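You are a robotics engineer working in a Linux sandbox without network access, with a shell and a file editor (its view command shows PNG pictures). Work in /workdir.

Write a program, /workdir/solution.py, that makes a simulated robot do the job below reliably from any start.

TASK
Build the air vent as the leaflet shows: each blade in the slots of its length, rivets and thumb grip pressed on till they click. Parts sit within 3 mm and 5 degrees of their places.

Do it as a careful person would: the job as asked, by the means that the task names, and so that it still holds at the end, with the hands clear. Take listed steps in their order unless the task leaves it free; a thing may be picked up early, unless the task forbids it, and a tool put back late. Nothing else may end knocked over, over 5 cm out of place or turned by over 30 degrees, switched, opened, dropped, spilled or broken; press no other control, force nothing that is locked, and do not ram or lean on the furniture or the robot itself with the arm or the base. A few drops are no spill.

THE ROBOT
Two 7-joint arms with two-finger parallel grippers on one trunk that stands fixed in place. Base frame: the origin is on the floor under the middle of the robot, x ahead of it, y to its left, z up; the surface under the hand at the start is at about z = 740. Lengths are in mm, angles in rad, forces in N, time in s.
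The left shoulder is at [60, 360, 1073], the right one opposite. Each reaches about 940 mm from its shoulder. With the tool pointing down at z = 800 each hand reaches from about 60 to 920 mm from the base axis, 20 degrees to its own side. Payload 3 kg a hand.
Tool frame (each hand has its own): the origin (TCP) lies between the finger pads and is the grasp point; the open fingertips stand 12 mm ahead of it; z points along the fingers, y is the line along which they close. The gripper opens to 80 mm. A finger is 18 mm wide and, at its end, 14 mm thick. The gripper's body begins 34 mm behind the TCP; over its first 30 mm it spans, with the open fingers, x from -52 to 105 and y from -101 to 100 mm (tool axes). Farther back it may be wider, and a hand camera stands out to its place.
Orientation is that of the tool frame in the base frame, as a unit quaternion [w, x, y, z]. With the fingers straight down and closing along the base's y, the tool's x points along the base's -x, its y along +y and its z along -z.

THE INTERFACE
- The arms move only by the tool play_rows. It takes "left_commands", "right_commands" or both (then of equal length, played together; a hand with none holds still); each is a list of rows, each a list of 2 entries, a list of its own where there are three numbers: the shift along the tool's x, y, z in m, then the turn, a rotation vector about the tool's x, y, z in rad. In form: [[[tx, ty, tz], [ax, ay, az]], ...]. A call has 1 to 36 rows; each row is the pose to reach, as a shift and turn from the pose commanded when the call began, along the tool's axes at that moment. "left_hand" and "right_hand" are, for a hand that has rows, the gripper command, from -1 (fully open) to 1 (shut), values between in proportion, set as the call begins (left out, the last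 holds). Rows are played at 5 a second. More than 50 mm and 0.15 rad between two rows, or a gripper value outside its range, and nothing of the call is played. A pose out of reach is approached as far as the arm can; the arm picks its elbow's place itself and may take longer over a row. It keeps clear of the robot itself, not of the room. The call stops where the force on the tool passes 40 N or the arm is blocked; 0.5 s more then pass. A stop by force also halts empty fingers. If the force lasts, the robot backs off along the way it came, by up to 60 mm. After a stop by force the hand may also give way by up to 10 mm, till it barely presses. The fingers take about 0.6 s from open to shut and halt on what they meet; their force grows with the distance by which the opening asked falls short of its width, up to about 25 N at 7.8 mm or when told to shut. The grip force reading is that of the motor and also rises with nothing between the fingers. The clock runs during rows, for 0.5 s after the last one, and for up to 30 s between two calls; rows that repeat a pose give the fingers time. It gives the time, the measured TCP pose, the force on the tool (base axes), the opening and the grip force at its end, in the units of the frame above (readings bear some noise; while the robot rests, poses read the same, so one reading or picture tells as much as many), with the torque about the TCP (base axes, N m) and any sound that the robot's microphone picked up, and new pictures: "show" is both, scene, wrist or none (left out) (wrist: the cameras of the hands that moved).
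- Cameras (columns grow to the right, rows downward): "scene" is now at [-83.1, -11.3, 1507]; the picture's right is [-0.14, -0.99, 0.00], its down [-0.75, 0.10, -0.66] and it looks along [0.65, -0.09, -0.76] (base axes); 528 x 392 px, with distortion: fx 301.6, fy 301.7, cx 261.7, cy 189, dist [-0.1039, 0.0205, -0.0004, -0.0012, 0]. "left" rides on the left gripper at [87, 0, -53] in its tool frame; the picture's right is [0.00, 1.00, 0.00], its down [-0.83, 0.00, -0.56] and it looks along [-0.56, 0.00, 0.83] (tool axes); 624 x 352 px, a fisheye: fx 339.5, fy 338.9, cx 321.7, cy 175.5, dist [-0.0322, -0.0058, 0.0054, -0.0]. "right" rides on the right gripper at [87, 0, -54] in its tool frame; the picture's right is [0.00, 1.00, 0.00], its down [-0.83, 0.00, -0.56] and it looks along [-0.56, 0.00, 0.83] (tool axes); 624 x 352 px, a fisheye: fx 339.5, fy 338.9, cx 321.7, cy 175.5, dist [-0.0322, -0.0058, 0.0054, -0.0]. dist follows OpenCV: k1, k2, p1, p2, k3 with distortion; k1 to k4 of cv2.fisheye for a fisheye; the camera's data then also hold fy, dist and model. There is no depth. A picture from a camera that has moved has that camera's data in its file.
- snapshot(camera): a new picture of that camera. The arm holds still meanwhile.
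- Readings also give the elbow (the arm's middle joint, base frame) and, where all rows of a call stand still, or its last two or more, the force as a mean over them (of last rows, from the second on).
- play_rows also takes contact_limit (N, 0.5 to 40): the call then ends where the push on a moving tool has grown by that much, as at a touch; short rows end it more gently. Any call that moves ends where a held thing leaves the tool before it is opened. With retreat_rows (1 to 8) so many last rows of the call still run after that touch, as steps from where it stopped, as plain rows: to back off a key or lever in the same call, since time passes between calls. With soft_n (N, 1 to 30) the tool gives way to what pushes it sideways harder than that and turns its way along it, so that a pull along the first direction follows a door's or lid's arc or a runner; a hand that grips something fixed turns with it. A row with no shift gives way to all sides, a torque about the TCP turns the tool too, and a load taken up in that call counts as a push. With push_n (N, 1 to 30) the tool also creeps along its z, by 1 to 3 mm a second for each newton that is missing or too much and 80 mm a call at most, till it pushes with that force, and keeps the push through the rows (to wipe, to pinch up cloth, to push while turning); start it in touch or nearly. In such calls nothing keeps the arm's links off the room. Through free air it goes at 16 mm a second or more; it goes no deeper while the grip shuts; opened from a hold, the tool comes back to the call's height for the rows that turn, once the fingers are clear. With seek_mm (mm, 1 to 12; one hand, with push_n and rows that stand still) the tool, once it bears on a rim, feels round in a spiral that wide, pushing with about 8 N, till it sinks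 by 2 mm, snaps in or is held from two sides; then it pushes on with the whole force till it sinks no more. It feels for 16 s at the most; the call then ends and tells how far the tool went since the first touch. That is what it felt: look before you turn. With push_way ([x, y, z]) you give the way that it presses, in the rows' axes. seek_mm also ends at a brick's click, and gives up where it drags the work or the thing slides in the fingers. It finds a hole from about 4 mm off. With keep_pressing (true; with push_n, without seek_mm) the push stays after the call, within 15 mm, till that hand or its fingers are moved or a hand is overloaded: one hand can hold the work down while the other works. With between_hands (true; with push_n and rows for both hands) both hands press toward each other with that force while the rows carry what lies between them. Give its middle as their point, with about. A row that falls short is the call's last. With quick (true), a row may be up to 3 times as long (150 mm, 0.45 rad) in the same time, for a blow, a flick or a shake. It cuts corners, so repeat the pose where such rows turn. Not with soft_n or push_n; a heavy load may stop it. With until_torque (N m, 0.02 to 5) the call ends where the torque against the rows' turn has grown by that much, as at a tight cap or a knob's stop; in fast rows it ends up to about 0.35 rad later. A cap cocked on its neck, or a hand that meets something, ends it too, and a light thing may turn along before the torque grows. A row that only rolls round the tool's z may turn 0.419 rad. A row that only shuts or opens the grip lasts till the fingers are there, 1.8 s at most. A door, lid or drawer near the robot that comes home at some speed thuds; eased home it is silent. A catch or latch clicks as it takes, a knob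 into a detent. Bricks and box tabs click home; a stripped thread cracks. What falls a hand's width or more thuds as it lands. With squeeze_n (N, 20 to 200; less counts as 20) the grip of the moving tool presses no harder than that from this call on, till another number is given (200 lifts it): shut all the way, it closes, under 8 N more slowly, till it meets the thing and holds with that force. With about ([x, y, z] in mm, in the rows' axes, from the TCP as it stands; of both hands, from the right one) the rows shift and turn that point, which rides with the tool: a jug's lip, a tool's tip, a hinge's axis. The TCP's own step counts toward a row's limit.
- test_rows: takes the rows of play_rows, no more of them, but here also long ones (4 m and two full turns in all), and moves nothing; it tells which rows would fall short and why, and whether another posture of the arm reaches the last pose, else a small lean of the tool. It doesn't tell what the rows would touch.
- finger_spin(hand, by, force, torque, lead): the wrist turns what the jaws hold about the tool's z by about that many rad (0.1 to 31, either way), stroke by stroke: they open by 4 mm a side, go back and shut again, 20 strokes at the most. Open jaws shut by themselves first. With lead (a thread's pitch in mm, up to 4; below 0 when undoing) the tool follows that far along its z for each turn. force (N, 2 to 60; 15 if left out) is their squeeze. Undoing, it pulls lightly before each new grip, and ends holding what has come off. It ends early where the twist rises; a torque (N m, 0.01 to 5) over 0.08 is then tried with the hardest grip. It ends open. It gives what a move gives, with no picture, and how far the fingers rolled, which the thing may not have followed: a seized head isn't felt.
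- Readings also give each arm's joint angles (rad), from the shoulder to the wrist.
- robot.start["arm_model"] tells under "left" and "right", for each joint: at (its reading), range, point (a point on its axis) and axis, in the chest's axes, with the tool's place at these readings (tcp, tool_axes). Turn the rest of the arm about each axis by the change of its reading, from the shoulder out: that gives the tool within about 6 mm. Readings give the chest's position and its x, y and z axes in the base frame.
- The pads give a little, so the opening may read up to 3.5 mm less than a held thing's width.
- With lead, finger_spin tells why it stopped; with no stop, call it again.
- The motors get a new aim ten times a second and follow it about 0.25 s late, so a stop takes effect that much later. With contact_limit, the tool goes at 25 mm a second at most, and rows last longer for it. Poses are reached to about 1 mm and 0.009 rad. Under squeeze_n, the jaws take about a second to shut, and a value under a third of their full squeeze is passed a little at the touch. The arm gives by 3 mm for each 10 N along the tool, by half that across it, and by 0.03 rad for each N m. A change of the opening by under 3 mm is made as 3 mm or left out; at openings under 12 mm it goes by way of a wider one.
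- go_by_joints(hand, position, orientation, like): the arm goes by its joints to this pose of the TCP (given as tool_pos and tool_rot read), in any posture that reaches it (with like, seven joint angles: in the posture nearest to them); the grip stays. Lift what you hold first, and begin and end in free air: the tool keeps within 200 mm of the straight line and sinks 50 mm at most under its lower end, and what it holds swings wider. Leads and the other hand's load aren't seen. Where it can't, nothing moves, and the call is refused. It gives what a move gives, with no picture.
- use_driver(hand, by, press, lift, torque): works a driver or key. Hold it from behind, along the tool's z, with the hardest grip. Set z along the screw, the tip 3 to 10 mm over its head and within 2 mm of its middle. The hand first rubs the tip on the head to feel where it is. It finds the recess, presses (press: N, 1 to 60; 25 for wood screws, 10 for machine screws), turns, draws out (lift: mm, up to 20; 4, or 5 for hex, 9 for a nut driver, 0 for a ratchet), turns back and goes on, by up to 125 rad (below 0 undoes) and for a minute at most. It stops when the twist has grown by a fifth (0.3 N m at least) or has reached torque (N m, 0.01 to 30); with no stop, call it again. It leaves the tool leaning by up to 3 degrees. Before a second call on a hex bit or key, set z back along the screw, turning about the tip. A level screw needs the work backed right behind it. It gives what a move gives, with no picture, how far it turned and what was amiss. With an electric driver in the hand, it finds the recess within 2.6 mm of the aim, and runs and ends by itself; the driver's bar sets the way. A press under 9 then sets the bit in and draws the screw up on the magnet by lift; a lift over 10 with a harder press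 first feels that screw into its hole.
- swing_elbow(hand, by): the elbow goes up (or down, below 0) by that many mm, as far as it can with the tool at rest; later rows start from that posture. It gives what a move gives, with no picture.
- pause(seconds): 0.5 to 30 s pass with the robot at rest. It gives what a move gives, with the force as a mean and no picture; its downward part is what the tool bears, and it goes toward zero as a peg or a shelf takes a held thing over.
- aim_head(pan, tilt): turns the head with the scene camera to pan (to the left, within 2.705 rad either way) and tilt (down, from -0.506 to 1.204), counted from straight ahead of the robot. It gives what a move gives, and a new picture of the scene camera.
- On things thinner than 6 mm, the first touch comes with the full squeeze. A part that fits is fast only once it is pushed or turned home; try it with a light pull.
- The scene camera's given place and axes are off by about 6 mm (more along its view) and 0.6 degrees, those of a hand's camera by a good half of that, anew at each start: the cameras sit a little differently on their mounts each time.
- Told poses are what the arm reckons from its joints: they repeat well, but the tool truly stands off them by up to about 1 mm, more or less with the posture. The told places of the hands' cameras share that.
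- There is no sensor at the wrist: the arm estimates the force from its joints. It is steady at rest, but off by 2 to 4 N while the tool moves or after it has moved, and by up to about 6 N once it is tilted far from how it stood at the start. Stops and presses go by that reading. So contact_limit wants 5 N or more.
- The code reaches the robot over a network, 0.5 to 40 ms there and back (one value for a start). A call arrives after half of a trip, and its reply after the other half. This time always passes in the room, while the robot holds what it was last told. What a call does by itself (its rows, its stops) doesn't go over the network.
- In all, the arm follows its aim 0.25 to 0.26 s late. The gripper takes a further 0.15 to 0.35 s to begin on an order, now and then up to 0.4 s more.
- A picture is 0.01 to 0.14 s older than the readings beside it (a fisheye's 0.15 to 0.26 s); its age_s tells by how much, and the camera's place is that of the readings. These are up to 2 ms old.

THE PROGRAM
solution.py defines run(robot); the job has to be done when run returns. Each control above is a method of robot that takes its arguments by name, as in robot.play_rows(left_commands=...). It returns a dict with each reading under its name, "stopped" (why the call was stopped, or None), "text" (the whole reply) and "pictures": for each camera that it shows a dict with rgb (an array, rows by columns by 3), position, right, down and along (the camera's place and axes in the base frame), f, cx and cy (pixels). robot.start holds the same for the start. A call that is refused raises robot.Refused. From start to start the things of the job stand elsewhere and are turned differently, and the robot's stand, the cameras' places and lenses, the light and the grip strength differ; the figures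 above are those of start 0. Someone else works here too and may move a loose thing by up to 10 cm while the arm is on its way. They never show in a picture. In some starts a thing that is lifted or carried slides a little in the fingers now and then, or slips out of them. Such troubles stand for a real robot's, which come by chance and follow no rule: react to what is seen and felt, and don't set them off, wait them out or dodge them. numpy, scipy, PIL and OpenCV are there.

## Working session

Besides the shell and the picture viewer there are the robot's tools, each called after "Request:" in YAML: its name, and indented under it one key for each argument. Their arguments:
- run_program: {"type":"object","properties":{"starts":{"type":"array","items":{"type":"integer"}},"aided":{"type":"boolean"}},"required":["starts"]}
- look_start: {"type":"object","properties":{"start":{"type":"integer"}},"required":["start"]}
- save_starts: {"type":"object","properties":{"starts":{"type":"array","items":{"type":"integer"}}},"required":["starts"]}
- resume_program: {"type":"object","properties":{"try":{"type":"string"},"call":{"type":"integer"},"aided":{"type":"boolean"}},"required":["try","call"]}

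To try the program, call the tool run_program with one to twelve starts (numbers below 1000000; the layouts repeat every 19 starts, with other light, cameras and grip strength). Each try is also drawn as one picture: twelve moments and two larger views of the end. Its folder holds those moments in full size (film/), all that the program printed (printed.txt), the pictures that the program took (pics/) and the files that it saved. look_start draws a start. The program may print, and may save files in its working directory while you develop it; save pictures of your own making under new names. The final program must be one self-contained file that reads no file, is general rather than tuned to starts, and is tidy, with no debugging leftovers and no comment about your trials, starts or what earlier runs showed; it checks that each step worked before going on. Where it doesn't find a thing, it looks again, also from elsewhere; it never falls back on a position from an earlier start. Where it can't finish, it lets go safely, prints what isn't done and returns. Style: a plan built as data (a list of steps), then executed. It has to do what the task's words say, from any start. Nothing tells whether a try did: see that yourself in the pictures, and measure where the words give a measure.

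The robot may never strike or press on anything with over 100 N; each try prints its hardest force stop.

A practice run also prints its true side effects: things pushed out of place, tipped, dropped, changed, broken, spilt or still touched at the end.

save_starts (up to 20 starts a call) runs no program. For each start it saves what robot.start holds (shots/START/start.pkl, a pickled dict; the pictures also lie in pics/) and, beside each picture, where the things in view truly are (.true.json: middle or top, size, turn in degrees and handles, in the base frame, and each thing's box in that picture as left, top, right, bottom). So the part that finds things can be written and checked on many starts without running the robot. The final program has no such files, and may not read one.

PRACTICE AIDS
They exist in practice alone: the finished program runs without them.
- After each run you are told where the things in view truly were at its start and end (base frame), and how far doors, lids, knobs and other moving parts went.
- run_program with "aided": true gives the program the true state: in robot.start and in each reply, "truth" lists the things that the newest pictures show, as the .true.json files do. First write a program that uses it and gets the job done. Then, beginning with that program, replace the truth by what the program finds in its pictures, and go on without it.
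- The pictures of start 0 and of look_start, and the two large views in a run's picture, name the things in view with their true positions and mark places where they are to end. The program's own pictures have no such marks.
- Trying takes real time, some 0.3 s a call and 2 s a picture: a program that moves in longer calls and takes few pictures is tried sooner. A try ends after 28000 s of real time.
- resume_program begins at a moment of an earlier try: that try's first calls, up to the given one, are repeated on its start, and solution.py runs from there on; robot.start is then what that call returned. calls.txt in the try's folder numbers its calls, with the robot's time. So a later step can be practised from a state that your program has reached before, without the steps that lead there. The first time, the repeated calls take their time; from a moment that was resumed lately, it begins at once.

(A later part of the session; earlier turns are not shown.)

```bash
cd /workdir && cat dev/src/80_work* dev/src/90_plan*
```

```text
# ---------------------------------------------------------------- building

TRIES = 8
TOLERANCE = 2.0
PROBES = ((0, 0), (0, 0), (1.3, 0), (-1.3, 0), (0, 1.3), (0, -1.3))


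@dataclass(eq=False)
class Fitting:
    """Where a part goes: seat is its pose on the part of the fitting on, or else in the frame.

    It begins to enter lead above its seat, and may be let go drop above it.
    """
    name: str
    kind: Kind
    seat: np.ndarray
    lead: float
    drop: float = 1.0
    clicks: bool = False
    on: object = None

    @property
    def place(self):
        """The seat in the frame."""
        return self.on.place @ self.seat if self.on else self.seat


class Builder:
    """Takes the parts to their seats, one action at a time, by what is seen and felt."""

    def __init__(self, robot):
        self.bench = Bench(robot)
        self.eyes = Eyes(self.bench)
        self.built = {}

    # -- steps of the plan

    def survey(self):
        self.eyes.survey()

    def sort_blades(self):
        self.eyes.sort_blades()

    def free_rack(self):
        """Slides the rack a little, across its blades, if a hand could not get at every blade where it lies."""
        bench, (rack,) = self.bench, self.bench.all(RACK)

        def pickable(blade, margin):
            return any(holds(bench, hand, blade, blade.pose, blade.kind.grasps, margin=margin) for hand in bench.hands)

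        self.make_room(rack, [(0, y, 0) for y in spots(40, 10)], bench.family(rack)[1:], pickable)

    def free_frame(self, fittings):
        """Slides the frame a little if a hand could not get at every seat where it lies."""
        moves = [move for move in itertools.product(spots(42, 14), spots(42, 14), spots(0.4, 0.2))
                 if np.hypot(*move[:2]) < 46]
        self.make_room(self.bench.frame, moves, fittings,
                       lambda fitting, margin: any(self.finals(fitting, margin=margin).values()))

    def make_room(self, thing, moves, needs, is_met):
        """Makes the least of the moves (x, y, yaw in the thing's axes) by which all the needs are met, if any is not."""
        if not thing.sure:
            self.eyes.locate(thing)
        unmet = [need for need in needs if not is_met(need, 7)]
        start, others = thing.pose, Blocks.join(self.bench.lying(self.bench.family(thing)))
        for x, y, yaw in sorted(moves, key=lambda move: np.hypot(*move[:2]) + 80 * abs(move[2])) if unmet else ():
            thing.local = goal = start @ flat(x, y, 0, yaw)
            roomy = (all(member.blocks.gap(others) > 6 for member in self.bench.family(thing))
                     and all(is_met(need, 10) for need in unmet) and all(is_met(need, 7) for need in needs))
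            thing.local = start
            if roomy:
                return self.slide(thing, goal)

    def build_in(self, fitting):
        """Works on till the part is in its seat."""
        for _ in range(14):
            if fitting in self.built:
                return
            self.advance(fitting)
        if fitting not in self.built:
            raise Trouble(f'the {fitting.name} gets no nearer to its seat')

    def finish(self):
        """Lays down what a hand still holds, and takes the hands clear."""
        for hand in self.bench.hands:
            if hand.load:
                self.put_down(any_resting_place(self.bench, hand))
        for hand in self.bench.hands:
            self.bench.park(hand)

    # -- choosing the next action

    def finals(self, fitting, part=None, margin=5.0):
        """For each hand, the holds by which it could set such a part into the seat."""
        part = part or Thing(fitting.kind, np.eye(4))
        place = lifted(self.bench.frame.pose @ fitting.place, fitting.drop)
        return {hand: holds(self.bench, hand, part, place, fitting.kind.grasps, LETTING_GO, margin)
                for hand in self.bench.hands}

    def seating(self, hand, fitting):
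        """The holds by which the hand can set its load into the seat as it has it now."""
        place = lifted(self.bench.frame.pose @ fitting.place, fitting.drop)
        return holds(self.bench, hand, hand.load, place, [present_grasp(hand)], LETTING_GO, 3.0)

    def part_for(self, fitting):
        bench = self.bench
        parts = [thing for thing in bench.all(fitting.kind) if thing not in self.built.values()]
        if not parts:
            parts = [Thing(fitting.kind, shift(*bench.frame.pose[:2, 3]) @ fitting.kind.rests[0])]
            bench.things += parts
        return min(parts, key=lambda part: (part.base not in bench.hands, not part.sure,
                                            np.linalg.norm(part.pose[:3, 3] - bench.frame.pose[:3, 3])))

    def advance(self, fitting):
        """Does the one thing that brings the part nearer to its seat from where it is now."""
        bench, part = self.bench, self.part_for(fitting)
        if not bench.frame.sure:
            self.eyes.locate(bench.frame)
        if part.base in bench.hands:
            self.carry_on(part.base, fitting)
        elif part.base is bench.frame:
            self.settle(part, fitting)
        elif part.base and not part.base.sure:
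            self.eyes.locate(part.base)
        elif not part.sure:
            self.eyes.locate(part)
        elif hold := best_pick(bench, part, self.finals(fitting, part)):
            self.pick(hold, part)
        elif pull := not part.base and best_pull(bench, part):
            self.drag(*pull, part)
        else:
            part.sure = False
            raise Trouble(f'there is no way to pick up the {part.kind.name}')

    def carry_on(self, hand, fitting):
        """Sets the hand's load in if it is held rightly for that; else hands it over or lays it down."""
        bench, part = self.bench, hand.load
        if not part.sure:
            return self.put_down(any_resting_place(bench, hand))
        if hold := cheapest(self.seating(hand, fitting)):
            return self.insert(hold, fitting)
        finals = self.finals(fitting, part)
        if meeting := meeting_place(bench, hand, handovers(part.kind, present_grasp(hand), finals[bench.other(hand)])):
            return self.hand_over(*meeting)
        self.put_down(resting_place(bench, hand, finals) or any_resting_place(bench, hand))

    def recover(self):
        """After a trouble: notes what has left the fingers, and lifts the hands off the things."""
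        for hand in self.bench.hands:
            if hand.bound_for is not None:
                hand.setbacks.append(hand.bound_for)
            hand.wait(0.5)
            if hand.load and not hand.grips(hand.grasp.width):
                lost = hand.load
                lost.put(shift(*lost.pose[:2, 3]) @ lost.kind.rests[0], None)
                lost.sure, hand.load = False, None
                print(f'The {lost.kind.name} has left the fingers.')
        for hand in self.bench.hands:
            if hand.blocks().at(hand.pose).gap(self.bench.obstacles()) < TRAVEL_GAP:
                hand.feel(lifted(hand.aim, 35), 15, 12)

    # -- the actions

    def come_down(self, hold, thing):
        """Comes down to a lying thing, after a last look at it."""
        hand, grasp = hold.hand, hold.grasp
        tool = inverse(thing.pose) @ hold.tool
        self.bench.approach(hand, hold.tool, hold.joints)
        if hand.opening < WIDE_OPEN - 5:
            hand.fingers(WIDE_OPEN)
        if not self.eyes.spot(thing, [self.eyes.look(hand)], [thing.pose], 4):
            for doubtful in (thing, thing.base or thing):
                doubtful.sure = False
            raise Trouble(f'the {thing.kind.name} is not where it was')
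        goal = thing.pose @ tool
        hand.fingers(grasp.width + grasp.spare)
        thing.sure = False
        hand.creep(lifted(goal, 17), 14)
        hand.creep(goal, 5)

    def take(self, hold, thing):
        """Shuts the fingers on a lying thing."""
        hand, grasp = hold.hand, hold.grasp
        self.come_down(hold, thing)
        hand.fingers(0)
        if not hand.grips(grasp.width):
            hand.fingers(grasp.width + grasp.spare)
            raise Trouble(f'the fingers did not close on the {thing.kind.name}')
        thing.sure = True

    def drag(self, hold, way, part):
        """Draws a part that cannot be picked up over the table, between the fingers or with their shut tips behind it."""
        hand, grasp = hold.hand, hold.grasp
        self.come_down(hold, part)
        hand.fingers(0)
        hand.feel(pose(way) @ hand.aim, 10, 8)
        part.put(pose(hand.pose[:3, 3] - hold.tool[:3, 3]) @ part.pose, None)
        if grasp.width:
            hand.fingers(grasp.width + grasp.spare)
        else:
            hand.move(pose(-3 * unit(way)) @ hand.aim, 15)
        hand.move(lifted(hand.aim, HOVER), 25)

    def pick(self, hold, part):
        hand = hold.hand
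        self.take(hold, part)
        hand.load, hand.grasp, part.base, part.local = part, hold.grasp, hand, inverse(hold.grasp.tool)
        hand.move(lifted(hand.aim, HOVER), 25)

    def slide(self, thing, goal):
        """Moves the frame or the rack over the table."""
        move = goal @ inverse(thing.pose)
        hold = cheapest([hold for hand in self.bench.free_hands
                         for hold in holds(self.bench, hand, thing, thing.pose, thing.kind.grasps)
                         if reaches(self.bench, hand, thing, [(hold.grasp, move @ hold.tool)])])
        if not hold:
            raise Trouble(f'there is no way to take hold of the {thing.kind.name}')
        hand, tool = hold.hand, inverse(thing.pose) @ hold.tool
        self.bench.park(self.bench.other(hand))
        self.take(hold, thing)
        thing.sure = False
        hand.feel(lifted(goal @ tool, 0.5), 10, 10)
        thing.local = levelled(hand.pose @ inverse(tool), goal)
        hand.fingers(hold.grasp.width + hold.grasp.spare)
        hand.move(lifted(hand.aim, HOVER), 25)
        self.eyes.locate(thing)

    def hand_over(self, giving, taking):
        bench, giver, taker, part = self.bench, giving.hand, taking.hand, giving.hand.load
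        bench.travel(giver, giving.tool, giving.joints)
        views = [self.eyes.look(taker)] if self.eyes.watcher(giver) else []
        place = self.eyes.gauge_load(giver, views) if views else part.pose
        if not meetings(part.kind, present_grasp(giver), taking.grasp):
            return
        before = place @ taking.tool @ shift(z=-HOVER)
        bench.travel(taker, before, taker.arm.follow(before[None], taking.joints[None])[0][0])
        goal = self.eyes.gauge_load(giver, [*views, self.eyes.look(taker)]) @ taking.tool
        taker.fingers(taking.grasp.width + taking.grasp.spare)
        try:
            taker.creep(goal @ shift(z=-17), 14)
            taker.creep(goal, 5)
            taker.fingers(0)
            if not taker.grips(taking.grasp.width):
                raise Trouble(f'the {taker.side} hand did not close on the {part.kind.name}')
        except Trouble:
            taker.fingers(taking.grasp.width + taking.grasp.spare)
            taker.move(taker.aim @ shift(z=-HOVER), 20)
            raise
        giver.fingers(giver.grasp.width + giver.grasp.spare)
        taker.load, taker.grasp, part.base, part.local = part, taking.grasp, taker, inverse(taking.grasp.tool)
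        giver.load = None
        giver.move(giver.aim @ shift(z=-HOVER), 20)
        taker.wait(0.5)
        taker.check_load()

    def put_down(self, hold):
        hand, part = hold.hand, hold.hand.load
        self.bench.approach(hand, hold.tool, hold.joints)
        if not hand.feel(lifted(hold.tool, 12), 10):
            hand.feel(lifted(hold.tool, -3))
        hand.move(lifted(hand.pose, 0.7))
        rest = lifted(hold.tool, -CLEARANCE) @ part.local
        self.let_go(hand, None)
        part.local, part.sure = rest, False

    def let_go(self, hand, base):
        """Opens the fingers as far as there is room, moves them off whatever is nearest, and lifts the hand."""
        part, width = hand.load, hand.grasp.width
        others = self.bench.obstacles([part])
        opening = next((width + spare for spare in (8, 6, 4)
                        if finger_blocks(width + spare).at(lifted(hand.pose, 0.5)).gap(others) > 1), width + LETTING_GO)
        part.put(part.pose, base)
        hand.load = None
        hand.fingers(opening)
        sideways = np.array([shift(y=y) for y in (0, -0.3, 0.3, -0.6, 0.6)])
        fingers = finger_blocks(max(hand.opening, width)).at(lifted(hand.pose @ sideways, 2))
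        hand.move(lifted(hand.aim @ sideways[fingers.gap(self.bench.obstacles(), 1.5).argmax()], 0.3))
        hand.move(lifted(hand.aim, HOVER), 25)
        hand.fingers(WIDE_OPEN)

    def insert(self, hold, fitting):
        bench, hand, part = self.bench, hold.hand, hold.hand.load
        anchor = self.built[fitting.on] if fitting.on else bench.frame
        bench.approach(hand, hold.tool, hold.joints)
        watcher = self.eyes.watcher(hand)
        goal = None
        for _ in range(4):
            seat = self.eyes.gauge_seat(hand, watcher, anchor, first=goal is None) @ fitting.seat
            tools = [seat @ twin @ inverse(part.local) for twin in part.kind.twins]
            before, goal = goal, min(tools, key=lambda tool: apart(tool, hand.pose)[1])
            if not any(apart(option.tool, goal)[1] < 0.1 for option in self.seating(hand, fitting)):
                raise Trouble(f'the {part.kind.name} has shifted too far in the fingers')
            if before is None:
                hand.creep(lifted(goal, hand.pose[2, 3] - goal[2, 3]))
            hand.creep(lifted(goal, fitting.lead + 5))
            if before is not None and np.dot(apart(before, goal), (1, 60)) < 1.5:
                break
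        self.lower(hand, goal, fitting)
        if part.kind.slender:
            seat = self.eyes.gauge_seat(hand, watcher, anchor, first=False) @ fitting.seat
            ends = carry(inverse(seat) @ part.pose, part.kind.size * np.array([X, -X]))
            if ends[:, 2].max() > fitting.drop + 3.5:
                raise Trouble(f'the {fitting.name} has not gone in at both ends')
        self.let_go(hand, bench.frame)
        part.clicked = fitting.clicks and hand.clicked
        self.settle(part, fitting, [self.eyes.look(one) for one in (hand, watcher) if one])

    def settle(self, part, fitting, views=()):
        """Checks a part that was let go in the frame, and presses it down while it stands proud or has not clicked."""
        for tamps_left in (2, 1, 0):
            views = views or self.eyes.views_of(part.pose[:3, 3], 150 + part.kind.size, 2, pitch=0.1)
            misfit = self.eyes.misfit(part, fitting.place, views)
            if part.clicked or misfit <= TOLERANCE and not (fitting.clicks and tamps_left):
                part.local, self.built[fitting] = fitting.place, part
                for hand in self.bench.hands:
                    hand.setbacks.clear()
                return
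            if not tamps_left or misfit == np.inf:
                break
            self.tamp(part, fitting)
            views = ()
        part.sure = misfit < np.inf
        part.put(part.pose, None)
        raise Trouble(f'the {fitting.name} is not in its seat')

    def lower(self, hand, goal, fitting):
        """Lowers the load into its seat, as far as the fingers let it, and presses it home if it has to click."""
        heights = np.arange(0, fitting.drop + 1, 0.25)
        fingers = finger_blocks(hand.grasp.width + LETTING_GO).at(np.array([lifted(goal, up) for up in heights]))
        lowest = heights[np.argmax(fingers.gap(self.bench.obstacles(), 1) > 0)]
        highest = lowest + (6.5 if fitting.clicks else 1.5)
        hand.clicked = False
        for x, y in PROBES if fitting.clicks else PROBES[:2]:
            if x or y:
                hand.move(lifted(hand.aim, goal[2, 3] + fitting.lead + 2 - hand.aim[2, 3]), 15)
                hand.move(shift(x, y, fitting.lead + 2) @ goal)
            hand.feel(shift(x, y, lowest - 2.5) @ goal, 3)
            if hand.pose[2, 3] - goal[2, 3] <= highest:
                break
        for way in () if fitting.clicks else ({'rows': 4}, {'seek_mm': 2.5}):
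            if hand.pose[2, 3] - goal[2, 3] > highest:
                hand.push(8, **way)
                hand.ease_off()
        height = hand.pose[2, 3] - goal[2, 3]
        if height > highest:
            hand.load.sure = not hand.setbacks
            raise Trouble(f'the {fitting.name} met something {height:.0f} mm above its seat')
        if fitting.clicks:
            hand.press()

    def tamp(self, part, fitting):
        """Presses a part down with the shut fingertips."""
        top = shift(z=part.kind.blocks.corners()[..., 2].max())
        touches = pinches([top], 0, 0, 0)
        hold = cheapest([hold for hand in self.bench.free_hands
                         for hold in holds(self.bench, hand, part, part.pose, touches)])
        if not hold:
            raise Trouble(f'there is no way to press on the {fitting.name}')
        hand = hold.hand
        self.bench.approach(hand, hold.tool, hold.joints)
        hand.fingers(0)
        hand.creep(lifted(hold.tool, 8), 14)
        hand.clicked = False
        hand.feel(lifted(hold.tool, -fitting.lead), 3)
        if fitting.clicks:
            hand.press()
        hand.move(lifted(hold.tool, HOVER), 25)
        part.clicked = fitting.clicks and hand.clicked


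# ---------------------------------------------------------------- the plan

def leaflet_order():
    """The fittings in the leaflet's order: blades from the longest down, rails, rivets, thumb grip."""
    blades = {row: Fitting(kind.name, kind, shift(0, row, -2), lead=12) for row, kind in BLADES.items()}
    rails = [Fitting(f'{name} keeper rail', RAIL, on_side_bar(side, 0, 4.5), lead=6, drop=4.75)
             for name, side in (('first', -1), ('second', 1))]
    rivets = [Fitting(f'rivet at the {end} end of the {rail.name}', RIVET, shift(x, 0, 9.5), lead=14, clicks=True, on=rail)
              for rail in rails for end, x in (('wide', 75.5), ('narrow', -75.5))]
    grip = Fitting('thumb grip', GRIP, shift(z=11), lead=7, clicks=True, on=blades[0])
    return [*blades.values(), *rails, *rivets, grip]


FITTINGS = leaflet_order()
PLAN = [('look over the table', Builder.survey, ()),
        ('tell the blades apart', Builder.sort_blades, ()),
        ('give the rack room', Builder.free_rack, ()),
        ('give the frame room', Builder.free_frame, (FITTINGS,)),
        *((f'put in the {fitting.name}', Builder.build_in, (fitting,)) for fitting in FITTINGS)]


def carry_out(builder, action, arguments):
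    """Tries a step till it works; tells whether it did."""
    for attempt in range(TRIES):
        try:
            if attempt:
                builder.recover()
            action(builder, *arguments)
            return True
        except Trouble as trouble:
            print(f'Trouble: {trouble}.')
    return False


def run(robot):
    builder = Builder(robot)
    for done, (title, action, arguments) in enumerate(PLAN):
        if not carry_out(builder, action, arguments):
            print('Not done:', '; '.join(step[0] for step in PLAN[done:]))
            carry_out(builder, Builder.recover, ())
            break
        print(f'Done: {title}.')
    if not carry_out(builder, Builder.finish, ()):
        print('Not done: take the hands clear')
```

```bash
cd /workdir && cat dev/rec.py dev/e0.py dev/e7.py dev/c41.py dev/ds.py dev/tr.sh dev/ed.py
```

```text
# ---- development wrapper
import pickle, time, sys, os, traceback, io, zlib, base64
np.set_printoptions(suppress=True, precision=2, linewidth=200)
class Rec:
    def __init__(s, robot, n=0):
        s.r = robot; s.start = robot.start; s.Refused = robot.Refused; s.f = open('calls.pkl', 'wb'); s.n = n; s.last = s.read = robot.start; s.refused = 0; s.readn = n
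        pickle.dump(('start', {}, s.slim(robot.start)), s.f)
    def slim(s, rep):
        rep = dict(rep)
        if rep.get('pictures'):
            rep['pictures'] = {k: {**p, 'rgb': cv2.imencode('.png', np.asarray(p['rgb']), [cv2.IMWRITE_PNG_COMPRESSION, 1])[1]} for k, p in rep['pictures'].items()}
        return rep
    def __getattr__(s, name):
        def call(**kw):
            s.n += 1
            try: rep = getattr(s.r, name)(**kw)
            except s.Refused as e:
                pickle.dump((name, kw, str(e)), s.f); s.f.flush(); log('REFUSED', name, e); s.refused += 1; raise
            pickle.dump((name, kw, s.slim(rep)), s.f); s.f.flush(); s.last = rep
            if 'left_width' in rep: s.read = rep; s.readn = s.n - s.refused
            more = extra(rep['text']) if name != 'snapshot' else []
            if more: log('>>', name, ' | '.join(m[:110] for m in more), [rep[h + '_ft_force'] for h in ('left', 'right')])
            return rep
        return call
def extra(text):
    return [l for l in text.split('head pan, tilt')[-1].split('\n')[1:] if l.strip() and not l.startswith('stops so far')]
DEV = dict(robot=None, log=None, depth=0)
import builtins
def print(*a, **k):
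    if 'file' in k: return builtins.print(*a, **k)
    log('PRINT', *a)
    if str(a[0]).startswith('Not'): builtins.print(' '.join(map(str, a))[:90])
def log(*a):
    print(DEV['robot'].n, ' ' * DEV['depth'], *a, file=DEV['log'], flush=True)
def brief(x):
    if isinstance(x, Thing): return x.kind.name + '@' + brief(x.pose)
    if isinstance(x, Hand): return x.side
    if isinstance(x, Fitting): return x.name
    if isinstance(x, Hold): return f'{x.hand.side} cost {x.cost:.1f} w{x.grasp.width} {brief(x.tool)} tilt {np.arccos(np.clip(-x.tool[2, 2], -1, 1)):.2f}'
    if isinstance(x, np.ndarray) and x.shape == (4, 4): return f'({x[0,3]:.1f},{x[1,3]:.1f},{x[2,3]:.1f} {np.degrees(heading(x[:3,0])):.1f})'
    if isinstance(x, (float, np.floating)): return f'{x:.2f}'
    if isinstance(x, (bool, np.bool_, int, str)): return str(x)
    return ''
def traced(cls, name, after=None):
    f = getattr(cls, name)
    def g(self, *a, **k):
        if not after: log(name, *[brief(x) for x in a])
        DEV['depth'] += 1
        try: r = f(self, *a, **k)
        except Trouble as e:
            if not hasattr(e, 'told'): e.told = 1; log('TROUBLE in', name, e)
            raise
        finally: DEV['depth'] -= 1
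        if after: log(name, after(self, r, *a, **k))
        return r
    setattr(cls, name, g)
SUP = []
def instrument():
    global support
    plain = support
    def support(s):
        v = plain(s); SUP.append(f'{v:.2f}/{sum(len(x.found) for x in s)}'); return v
    def sups():
        out = ' '.join(SUP); SUP.clear(); return out
    def slip(h): return (lambda d: np.r_[d[:3, 3], 1e3 * Rotation.from_matrix(h.load.local[:3, :3] @ h.grasp.tool[:3, :3]).as_rotvec()].round(1))(h.load.local - inverse(h.grasp.tool))
    for n in ('settle', 'drag', 'pick', 'hand_over', 'put_down', 'insert', 'slide', 'tamp', 'recover'): traced(Builder, n)
    traced(Eyes, 'locate')
    traced(Eyes, 'spot', lambda s, r, t, *a: f'{r} {brief(t)} {sups()}')
    traced(Eyes, 'calibrate', lambda s, r, h, v: f'{h.side} {sups()} {h.mount.offset() * [1, 1, 1, 1e3, 1e3, 1e3]}')
    traced(Eyes, 'gauge_load', lambda s, r, h, v: f'{brief(r)} slip {slip(h)} {sups()}')
    traced(Eyes, 'gauge_seat', lambda s, r, h, w, a, first: f'{brief(w)} {brief(r)} slip {slip(h)} {sups()}')
    traced(Hand, 'press', lambda s, r: f'{s.clicked} {s.pose[:3, 3]} {s.force}')
    traced(Eyes, 'misfit', lambda s, r, p, seat, hs: f'{r:.2f} {(step_between(seat, p.local) * [1, 1, 1, 1e3, 1e3, 1e3]).round(1)} {sups()}')
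    traced(Eyes, 'survey', lambda s, r: '; '.join(brief(t) for t in s.bench.things) + str(s.bench.ends))
    traced(Eyes, 'sort_blades', lambda s, r: str([t.kind.name.split()[1] for t in s.bench.things if 'mm' in t.kind.name]) + str(np.sort(s.scores, axis=1)[:, -2:].T).replace('\n', ''))
    traced(Builder, 'lower', lambda s, r, h, g, f: f'{(step_between(g, h.pose) * [1, 1, 1, 1e3, 1e3, 1e3]).round(1)} force {h.force} width {h.opening}')
    advance = Builder.advance
    def saving(self, f):
        r = DEV['robot']
        with open(f'state_{r.n:04d}.pkl', 'wb') as out: Saver(out).dump((self, FITTINGS.index(f)))
        with open('states.txt', 'a') as out: print(r.n, r.readn, mark(r.read), file=out)
        return advance(self, f)
    Builder.advance = saving
CLASSES = (Builder, Bench, Eyes, Hand, Arm, Thing, Guess, Blocks, Grasp)
def fixtures():
    kinds = [FRAME, RAIL, RIVET, GRIP, RACK, STAND, LEAFLET, *BLADES.values()]
    return {'robot': DEV['robot'], **{f'k{i}': k for i, k in enumerate(kinds)}, **{f'g{i}.{j}': g for i, k in enumerate(kinds) for j, g in enumerate(k.grasps)},
            **{f'f{i}': f for i, f in enumerate(FITTINGS)}, **{c.__name__: c for c in CLASSES}}
class Saver(pickle.Pickler):
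    def __init__(s, f): super().__init__(f); s.ids = {id(v): k for k, v in fixtures().items()}
    def persistent_id(s, o): return s.ids.get(id(o))
class Loader(pickle.Unpickler):
    def persistent_load(s, k): return fixtures()[k]
def mark(rep): return str([rep.get(k) for k in ('left_tool_pos', 'right_tool_pos', 'left_joint angles', 'right_joint angles')]).replace(' ', '')
RESUME = None
plain_run = run
def run(robot):
    global Builder, PLAN
    DEV['log'] = open('log.txt', 'w'); DEV['robot'] = robot = Rec(robot, RESUME[2] if RESUME else 0); instrument(); t0 = time.time()
    log('BEGIN', RESUME and RESUME[:3], mark(robot.start))
    try:
        if RESUME:
            builder, k = Loader(io.BytesIO(zlib.decompress(base64.b64decode(RESUME[3])))).load()
            PLAN = PLAN[4 + k:]; plain = Builder; Builder = lambda r: builder; Builder.__dict__.update(finish=plain.finish, recover=plain.recover)
        plain_run(robot)
    except Exception:
        log(traceback.format_exc()); raise
    finally:
        log('END real', round(time.time() - t0), 'cpu', round(time.process_time()), 'sim', robot.last.get('time_s'))


# ---- dataset of parts let fall over the frame and the rack
CLASSES = (*CLASSES, View)
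class Dropped(Exception): pass
def let_fall(self, hold, share):
    hand = hold.hand; above = lifted(hold.tool, HOVER)
    if share >= 1:
        self.bench.approach(hand, hold.tool, hold.joints)
        hand.creep(lifted(hand.aim, -(share - 1) * 100))
    elif share > 0.05:
        joints = hand.joints + share * (hold.joints - hand.joints)
        tool = hand.arm.chain(joints[None])[0][0]
        self.bench.approach(hand, lifted(tool, max(0, above[2, 3] - tool[2, 3]) - HOVER), joints)
    hand.fingers(hand.grasp.width + 4); hand.fingers(0)
def sample(builder, fitting, share, k):
    def insert(hold, fitting): let_fall(builder, hold, share); raise Dropped
    plain = Builder.insert; Builder.insert = lambda self, hold, fitting: insert(hold, fitting)
    try: carry_out(builder, Builder.build_in, (fitting,))
    except Dropped: pass
    Builder.insert = plain
    held = [h.load for h in builder.bench.hands if h.load]
    if not held: return
    lost = held[0]; was = lost.pose; builder.recover()
    views = builder.eyes.views_of(lost.pose[:3, 3], 200 + lost.kind.size, 4)
    truth = DEV['robot'].last.get('truth')
    for v in views: v.smooth = None
    with open(f'drop_{k}.pkl', 'wb') as out: Saver(out).dump((builder, FITTINGS.index(fitting), lost, was, share, views, truth))
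    log('SAMPLE', k, fitting.name, share, brief(was))
    builder.bench.things.remove(lost)
def plain_run(robot):
    rng = np.random.default_rng(int(abs(sum(robot.start['left_tool_pos']) * 10)))
    builder = Builder(robot); k = int(rng.integers(0, 6))
    for title, action, arguments in PLAN[:4 + k]:
        if not carry_out(builder, action, arguments): return
    sample(builder, FITTINGS[k], rng.uniform(0.55, 1.2), 0)
    sample(builder, FITTINGS[k + 1], rng.uniform(0, 0.55), 1)
    if rng.random() < 0.6: sample(builder, FITTINGS[7], rng.uniform(0.7, 1.2), 2)
    carry_out(builder, Builder.finish, ())
from c40 import *
import lib
for f in FILES[int(sys.argv[1])::2]:
    b,fit_,lost,was,share,views,truth=sample(f)
    if lost.base: continue
    t=true_of(truth,lost,b); t0=time.time(); kind=lost.kind
    known=b.bench.obstacles([lost])
    sups=[]; plain=lib.support
    def sup(S): sups.append((round(float(plain(S)),2),sum(len(s.found) for s in S))); return plain(S)
    lib.support=sup
    try: m=b.eyes.misfit(Thing(kind,fit_.place,b.bench.frame),fit_.place,views)
    except Trouble as e: m=-1
    lib.support=plain
    out=f'{tag(f)} seat {m:.1f} {sups[-1]}'
    for seed in (0,1):
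        p=lib.hunt(kind,views,known,was[:3,3],90,np.random.default_rng(seed))
        g=Guess(p,(3,3,3,.05,.05,.05)); S=b.eyes.sightings(lost,(g,),views); fit(S,[g]); fit_ends(S,g,25)
        ends=[Sighting(s.view,s.outline.only(np.abs(s.outline.points[:,0])>kind.size-11.5),s.chain,s.blocks,s.screens) for s in S]
        sc=[]
        for flip in (np.eye(4),UPSIDE_DOWN):
            keep=g.pose; g.pose=keep@flip
            sc.append(np.mean([e.agreement(g.pose@np.array([shift(x,0,z) for x in spots(3,.5) for z in spots(1,.5)])) for e in ends],axis=0).max()); g.pose=keep
        out+=f' | {tell(g.pose,t).replace("along","a").replace("across","c")} s {support(S):.2f} g {kind.blocks.at(g.pose).gap(known):.0f} flip {sc[0]-sc[1]:.2f}' if seed==0 else f' | {np.linalg.norm(g.pose[:3,3]-t["centre"]):.0f} {support(S):.2f}'
    print(out,round(time.time()-t0),flush=True)
from rp import *
def fixtures2(robot): return {**fixtures(robot),'View':View}
def sample(f):
    fx=fixtures2(Replay.__new__(Replay))
    class Loader(pickle.Unpickler):
        def persistent_load(s,k): return fx[k]
    b,i,lost,was,share,views,truth=Loader(open(f,'rb')).load()
    for v in views: v.smooth=cv2.GaussianBlur(v.rgb.astype(np.float32),(0,0),0.65)
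    return b,FITTINGS[i],lost,was,share,views,truth
FILES=sorted(glob.glob('/workdir/runs/02[3-9]_*/drop_*.pkl'))
def tag(f): return f.split('start')[1].replace('/drop_','.')[:-4]
def crop(v,c,w=150,h=105,k=1.05):
    p=v.pixels(c).astype(int); im=cv2.copyMakeBorder(bright(v.rgb,0.55),300,300,300,300,cv2.BORDER_CONSTANT)
    return im[p[1]+300-h:p[1]+300+h,p[0]+300-w:p[0]+300+w][::-1,::-1].copy()
if __name__=='__main__':
    ims=[]
    for f in FILES:
        b,fit_,lost,was,share,views,truth=sample(f)
        im=crop(views[0],lost.pose[:3,3],130,95); cv2.putText(im,f'{tag(f)} {share:.2f}',(3,14),0,0.5,(255,255,0),1); ims.append(im)
    show(ims,h=190,width=1590); print(len(ims))
#!/bin/bash
# tr.sh prefix : troubles of the runs
for d in /workdir/runs/$1_*; do echo "== $(basename $d) $(tail -1 $d/log.txt | cut -c1-60)"; grep -E 'PRINT Trouble|REFUSED|Traceback|Error|left the fingers|>> .*(thud|blocked|passed|over 40|slid|left the)| tamp | slide | drag ' $d/log.txt | sed -e 's/  */ /g; s/PRINT Trouble: //' | cut -c1-${2:-120} | awk '{k=$0; sub(/^[0-9]+ /,"",k); if(k==p){n++} else {if(n)print "   x"n+1; n=0; print; p=k}} END{if(n)print "   x"n+1}'; done
import glob
def sub(a,b,n=1):
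    fs=[f for f in sorted(glob.glob('/workdir/dev/src/*.py'))+['/workdir/dev/rec.py'] if a in open(f).read()]
    assert len(fs)==1,(fs,a)
    s=open(fs[0]).read(); assert n==0 or s.count(a)==n,(s.count(a),a); open(fs[0],'w').write(s.replace(a,b))
def cut(a,z,b):
    """replace from a up to (not including) z"""
    fs=[f for f in sorted(glob.glob('/workdir/dev/src/*.py')) if a in open(f).read()]
    assert len(fs)==1,(fs,a)
    s=open(fs[0]).read(); assert s.count(a)==1,a; i=s.index(a); j=s.index(z,i+1) if z else len(s); open(fs[0],'w').write(s[:i]+b+s[j:])
```

```bash
cd /workdir && cat dev/c40.py && sed -n 1,80p dev/rp.py && nproc
```

```text
from ds import *
import copy
def unexplained(view, known):
    """Strength and doubled direction, as a complex number, of the picture's edges that the known blocks don't make."""
    across, down = view.slopes
    edges = ((across + 1j * down) ** 2).mean(axis=2)
    edges *= np.tanh(np.sqrt(np.abs(edges)) / SAT) ** 2 / (np.abs(edges) + 1e-9)
    boxes = Outline.join([Outline.prism(oblong(x, y), -z, z).at(t) for t, (x, y, z) in zip(known.poses, known.halves)])
    mask = np.ones(edges.shape, np.uint8)
    for pixel in view.pixels(Sighting(view, boxes, (), known).showing().points):
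        cv2.circle(mask, np.round(pixel).astype(int).tolist(), 3, 0, -1)
    return np.dstack([edges.real * mask, edges.imag * mask]).astype(np.float32)
SAT=0.06
def scores(view, image, outline, poses):
    axes, middles = poses[:, :3, :3].swapaxes(1, 2), poses[:, None, :3, 3]
    points = outline.points @ axes + middles
    pixels = view.pixels(points)
    along = unit(view.pixels(points + 0.1 * outline.along @ axes) - pixels)
    edges = view.sample(image, pixels)
    match = edges[..., 0] * (along[..., 1] ** 2 - along[..., 0] ** 2) - 2 * edges[..., 1] * along[..., 0] * along[..., 1]
    shows = outline.turned_to(((view.camera[:3, 3] - middles) @ poses[:, :3, :3])[:, 0])
    return (np.sqrt(np.maximum(match, 0)) * shows * view.holds(pixels)).sum(axis=1) / (shows.sum(axis=1) + 5)
def jitter(poses, spread, rng):
    steps = rng.normal(size=(len(poses), 6)) * spread
    moves = np.tile(np.eye(4), (len(poses), 1, 1))
    moves[:, :3, :3], moves[:, :3, 3] = Rotation.from_rotvec(steps[:, 3:]).as_matrix(), steps[:, :3]
    return poses @ moves
def hunt(kind, views, known, middle, reach, rng, N=12000):
    images = [unexplained(view, known) for view in views]
    outline = kind.outline.only(rng.permutation(len(kind.outline.points))[:110])
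    poses = np.tile(np.eye(4), (N, 1, 1))
    poses[:, :3, :3] = Rotation.from_euler('ZYX', rng.uniform(-1, 1, (N, 3)) * (np.pi, 0.2, np.pi)).as_matrix()
    poses[:, :3, 3] = (*middle[:2], TABLE + 18) + rng.uniform(-1, 1, (N, 3)) * (reach, reach, 16)
    for blur in (6, 4.5, 3.5, 2.5, 1.8, 1.2, 0.8):
        marks = np.mean([scores(view, cv2.GaussianBlur(image, (0, 0), blur), outline, poses) for view, image in zip(views, images)], axis=0)
        order = np.argsort(-marks)
        best = poses[order[:150]]; top = marks[order[0]]
        poses = np.concatenate([best, jitter(np.repeat(best, 15, axis=0), blur * np.array([2, .6, .6, .08, .8 / kind.size, .8 / kind.size]), rng)])
    return best, top
def true_of(truth, lost, b):
    c=[t for t in truth if abs(max(t['size'])-2*lost.kind.size)<3.5 and ('rail' in t['name'])==(lost.kind is RAIL) and 'frame' not in t['name'] and 'rack' not in t['name']]
    return min(c,key=lambda t:np.linalg.norm(np.array(t['centre'])-lost.pose[:3,3])) if c else None
def tell(p,t):
    d=p[:3,3]-t['centre']; ax=p[:3,0]; yaw=(np.degrees(heading(ax))-t['yaw']+90)%180-90
    return f"along {d@ax:5.1f} across {d@np.cross(Z,ax):5.1f} z {d[2]:5.1f} yaw {yaw:6.1f} tilt {np.degrees(np.arccos(p[2,2])):4.0f}/{t['tilt']}"
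if __name__=='__main__':
  for f in FILES[int(sys.argv[1])::2]:
    b,fit_,lost,was,share,views,truth=sample(f)
    if lost.base: continue
    t=true_of(truth,lost,b); t0=time.time()
    known=Blocks.join(b.bench.lying([lost]))
    best,top=hunt(lost.kind,views,known,was[:3,3],90,np.random.default_rng(0))
    g=Guess(best[0],(3,3,3,.05,.05,.05)); S=b.eyes.sightings(lost,(g,),views); fit(S,[g]); fit_ends(S,g,25)
    print(tag(f),lost.kind.name[:12],f'{top:.2f}',tell(best[0],t),'|',tell(g.pose,t),f'sup {support(S):.2f} gap {lost.kind.blocks.at(g.pose).gap(Blocks.join([b.bench.room,known])):.1f}',round(time.time()-t0),flush=True)
"""replay a recorded run from a saved state with the present library; capture sightings at each support() call"""
from dv import *
import io
class Stop(BaseException): pass
class Replay:
    class Refused(Exception): pass
    def __init__(s,run,n,stop):
        s.cs=calls(run); s.start=s.cs[0][2]; s.n=n; s.stop=stop
        l=open(f'/workdir/runs/{run}/log.txt').readline().split(); s.off=int(l[0]) if l[1]=='BEGIN' else 0
    def __getattr__(s,name):
        def call(**kw):
            if s.n>=s.stop or s.n+1-s.off>=len(s.cs): raise Stop()
            s.n+=1; n,k,rep=s.cs[s.n-s.off]
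            if n!=name: print('DIVERGED at',s.n,name,'recorded',n); raise Stop()
            if isinstance(rep,str): raise s.Refused(rep)
            return rep
        return call
def fixtures(robot):
    kinds = [FRAME, RAIL, RIVET, GRIP, RACK, STAND, LEAFLET, *BLADES.values()]
    return {'robot': robot, **{f'k{i}': k for i, k in enumerate(kinds)}, **{f'g{i}.{j}': g for i, k in enumerate(kinds) for j, g in enumerate(k.grasps)},
            **{f'f{i}': f for i, f in enumerate(FITTINGS)}, **{c.__name__: c for c in (Builder, Bench, Eyes, Hand, Arm, Thing, Guess, Blocks, Grasp)}}
def state(run,n,robot):
    class Loader(pickle.Unpickler):
        def persistent_load(s,k): return fixtures(robot)[k]
    b,i=Loader(open(f'/workdir/runs/{run}/state_{n:04d}.pkl','rb')).load()
    for h in b.bench.hands: h.__dict__.setdefault('setbacks',[]); h.__dict__.setdefault('bound_for',None)
    return b,i
def replay(run,stop,begin=None,k=2,pad=25):
    """returns builder and list of (call, support, [overlay images], sightings) since the last state at or before begin"""
    ns=sorted(int(f[-8:-4]) for f in glob.glob(f'/workdir/runs/{run}/state_*.pkl')); ns=[n for n in ns if n<=(stop-1 if begin is None else begin)]
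    robot=Replay(run,ns[-1] if ns else 0,stop); got=[]; plain=lib.support
    def sup(S):
        v=plain(S); vs=list({id(s.view):s.view for s in S}.values())
        got.append((robot.n,v,[overlay([s for s in S if s.view is w],k,pad=pad) for w in vs],S)); return v
    lib.support=sup
    try:
        if ns: b,i=state(run,ns[-1],robot); plan=PLAN[4+i:]
        else: b=Builder(robot); plan=PLAN
        for t,a,args in plan: carry_out(b,a,args)
    except Stop: pass
    lib.support=plain
    return b,got
def show(ims,f='pics/a.png',h=420,width=1600):
    ims=[cv2.resize(i,None,fx=min(h/i.shape[0],width/2/i.shape[1]),fy=min(h/i.shape[0],width/2/i.shape[1]),interpolation=cv2.INTER_AREA) for i in ims]
    rows=[[]]
    for i in ims:
        if sum(j.shape[1]+4 for j in rows[-1])+i.shape[1]>width: rows.append([])
        rows[-1].append(i)
    W=max(sum(j.shape[1]+4 for j in r) for r in rows); out=[]
    for r in rows:
        o=np.zeros((max(j.shape[0] for j in r)+4,W,3),np.uint8); x=0
        for j in r: o[:j.shape[0],x:x+j.shape[1]]=j; x+=j.shape[1]+4
        out.append(o)
    save(np.vstack(out),'/workdir/'+f)
def readings(run,a,b,side):
    r=Replay(run,0,0)
    for i in range(a,b+1):
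        n,kw,rep=r.cs[i-r.off]
        if isinstance(rep,dict) and f'{side}_width' in rep: print(i,n[:5],kw.get(f'{side}_hand',''),len(kw.get(f'{side}_commands',[])),rep[f'{side}_tool_pos'],rep[f'{side}_width'],rep[f'{side}_gripper_force'],rep[f'{side}_ft_force'],rep['time_s'])
def fits(run,stop,begin=None):
    """builder and list of (sightings, free) of each fit"""
    out=[]; plain=lib.fit
    def f(S,free,*a): plain(S,free,*a); out.append((S,free))
    lib.fit=f
    try: b,_=replay(run,stop,begin,k=1)
    finally: lib.fit=plain
    return b,out
def zoom(S,P,half=(25,25),k=8,g=0.65):
    v=S[0].view; im=overlay(S,k,crop=False,g=g)[::-1,::-1]; c=v.pixels(np.asarray(P,float))
    im=cv2.copyMakeBorder(im,*[100*k]*4,cv2.BORDER_CONSTANT); x,y=(int(c[i]+100-half[i])*k for i in (0,1))
    return im[y:y+2*half[1]*k,x:x+2*half[0]*k][::-1,::-1]
2
```

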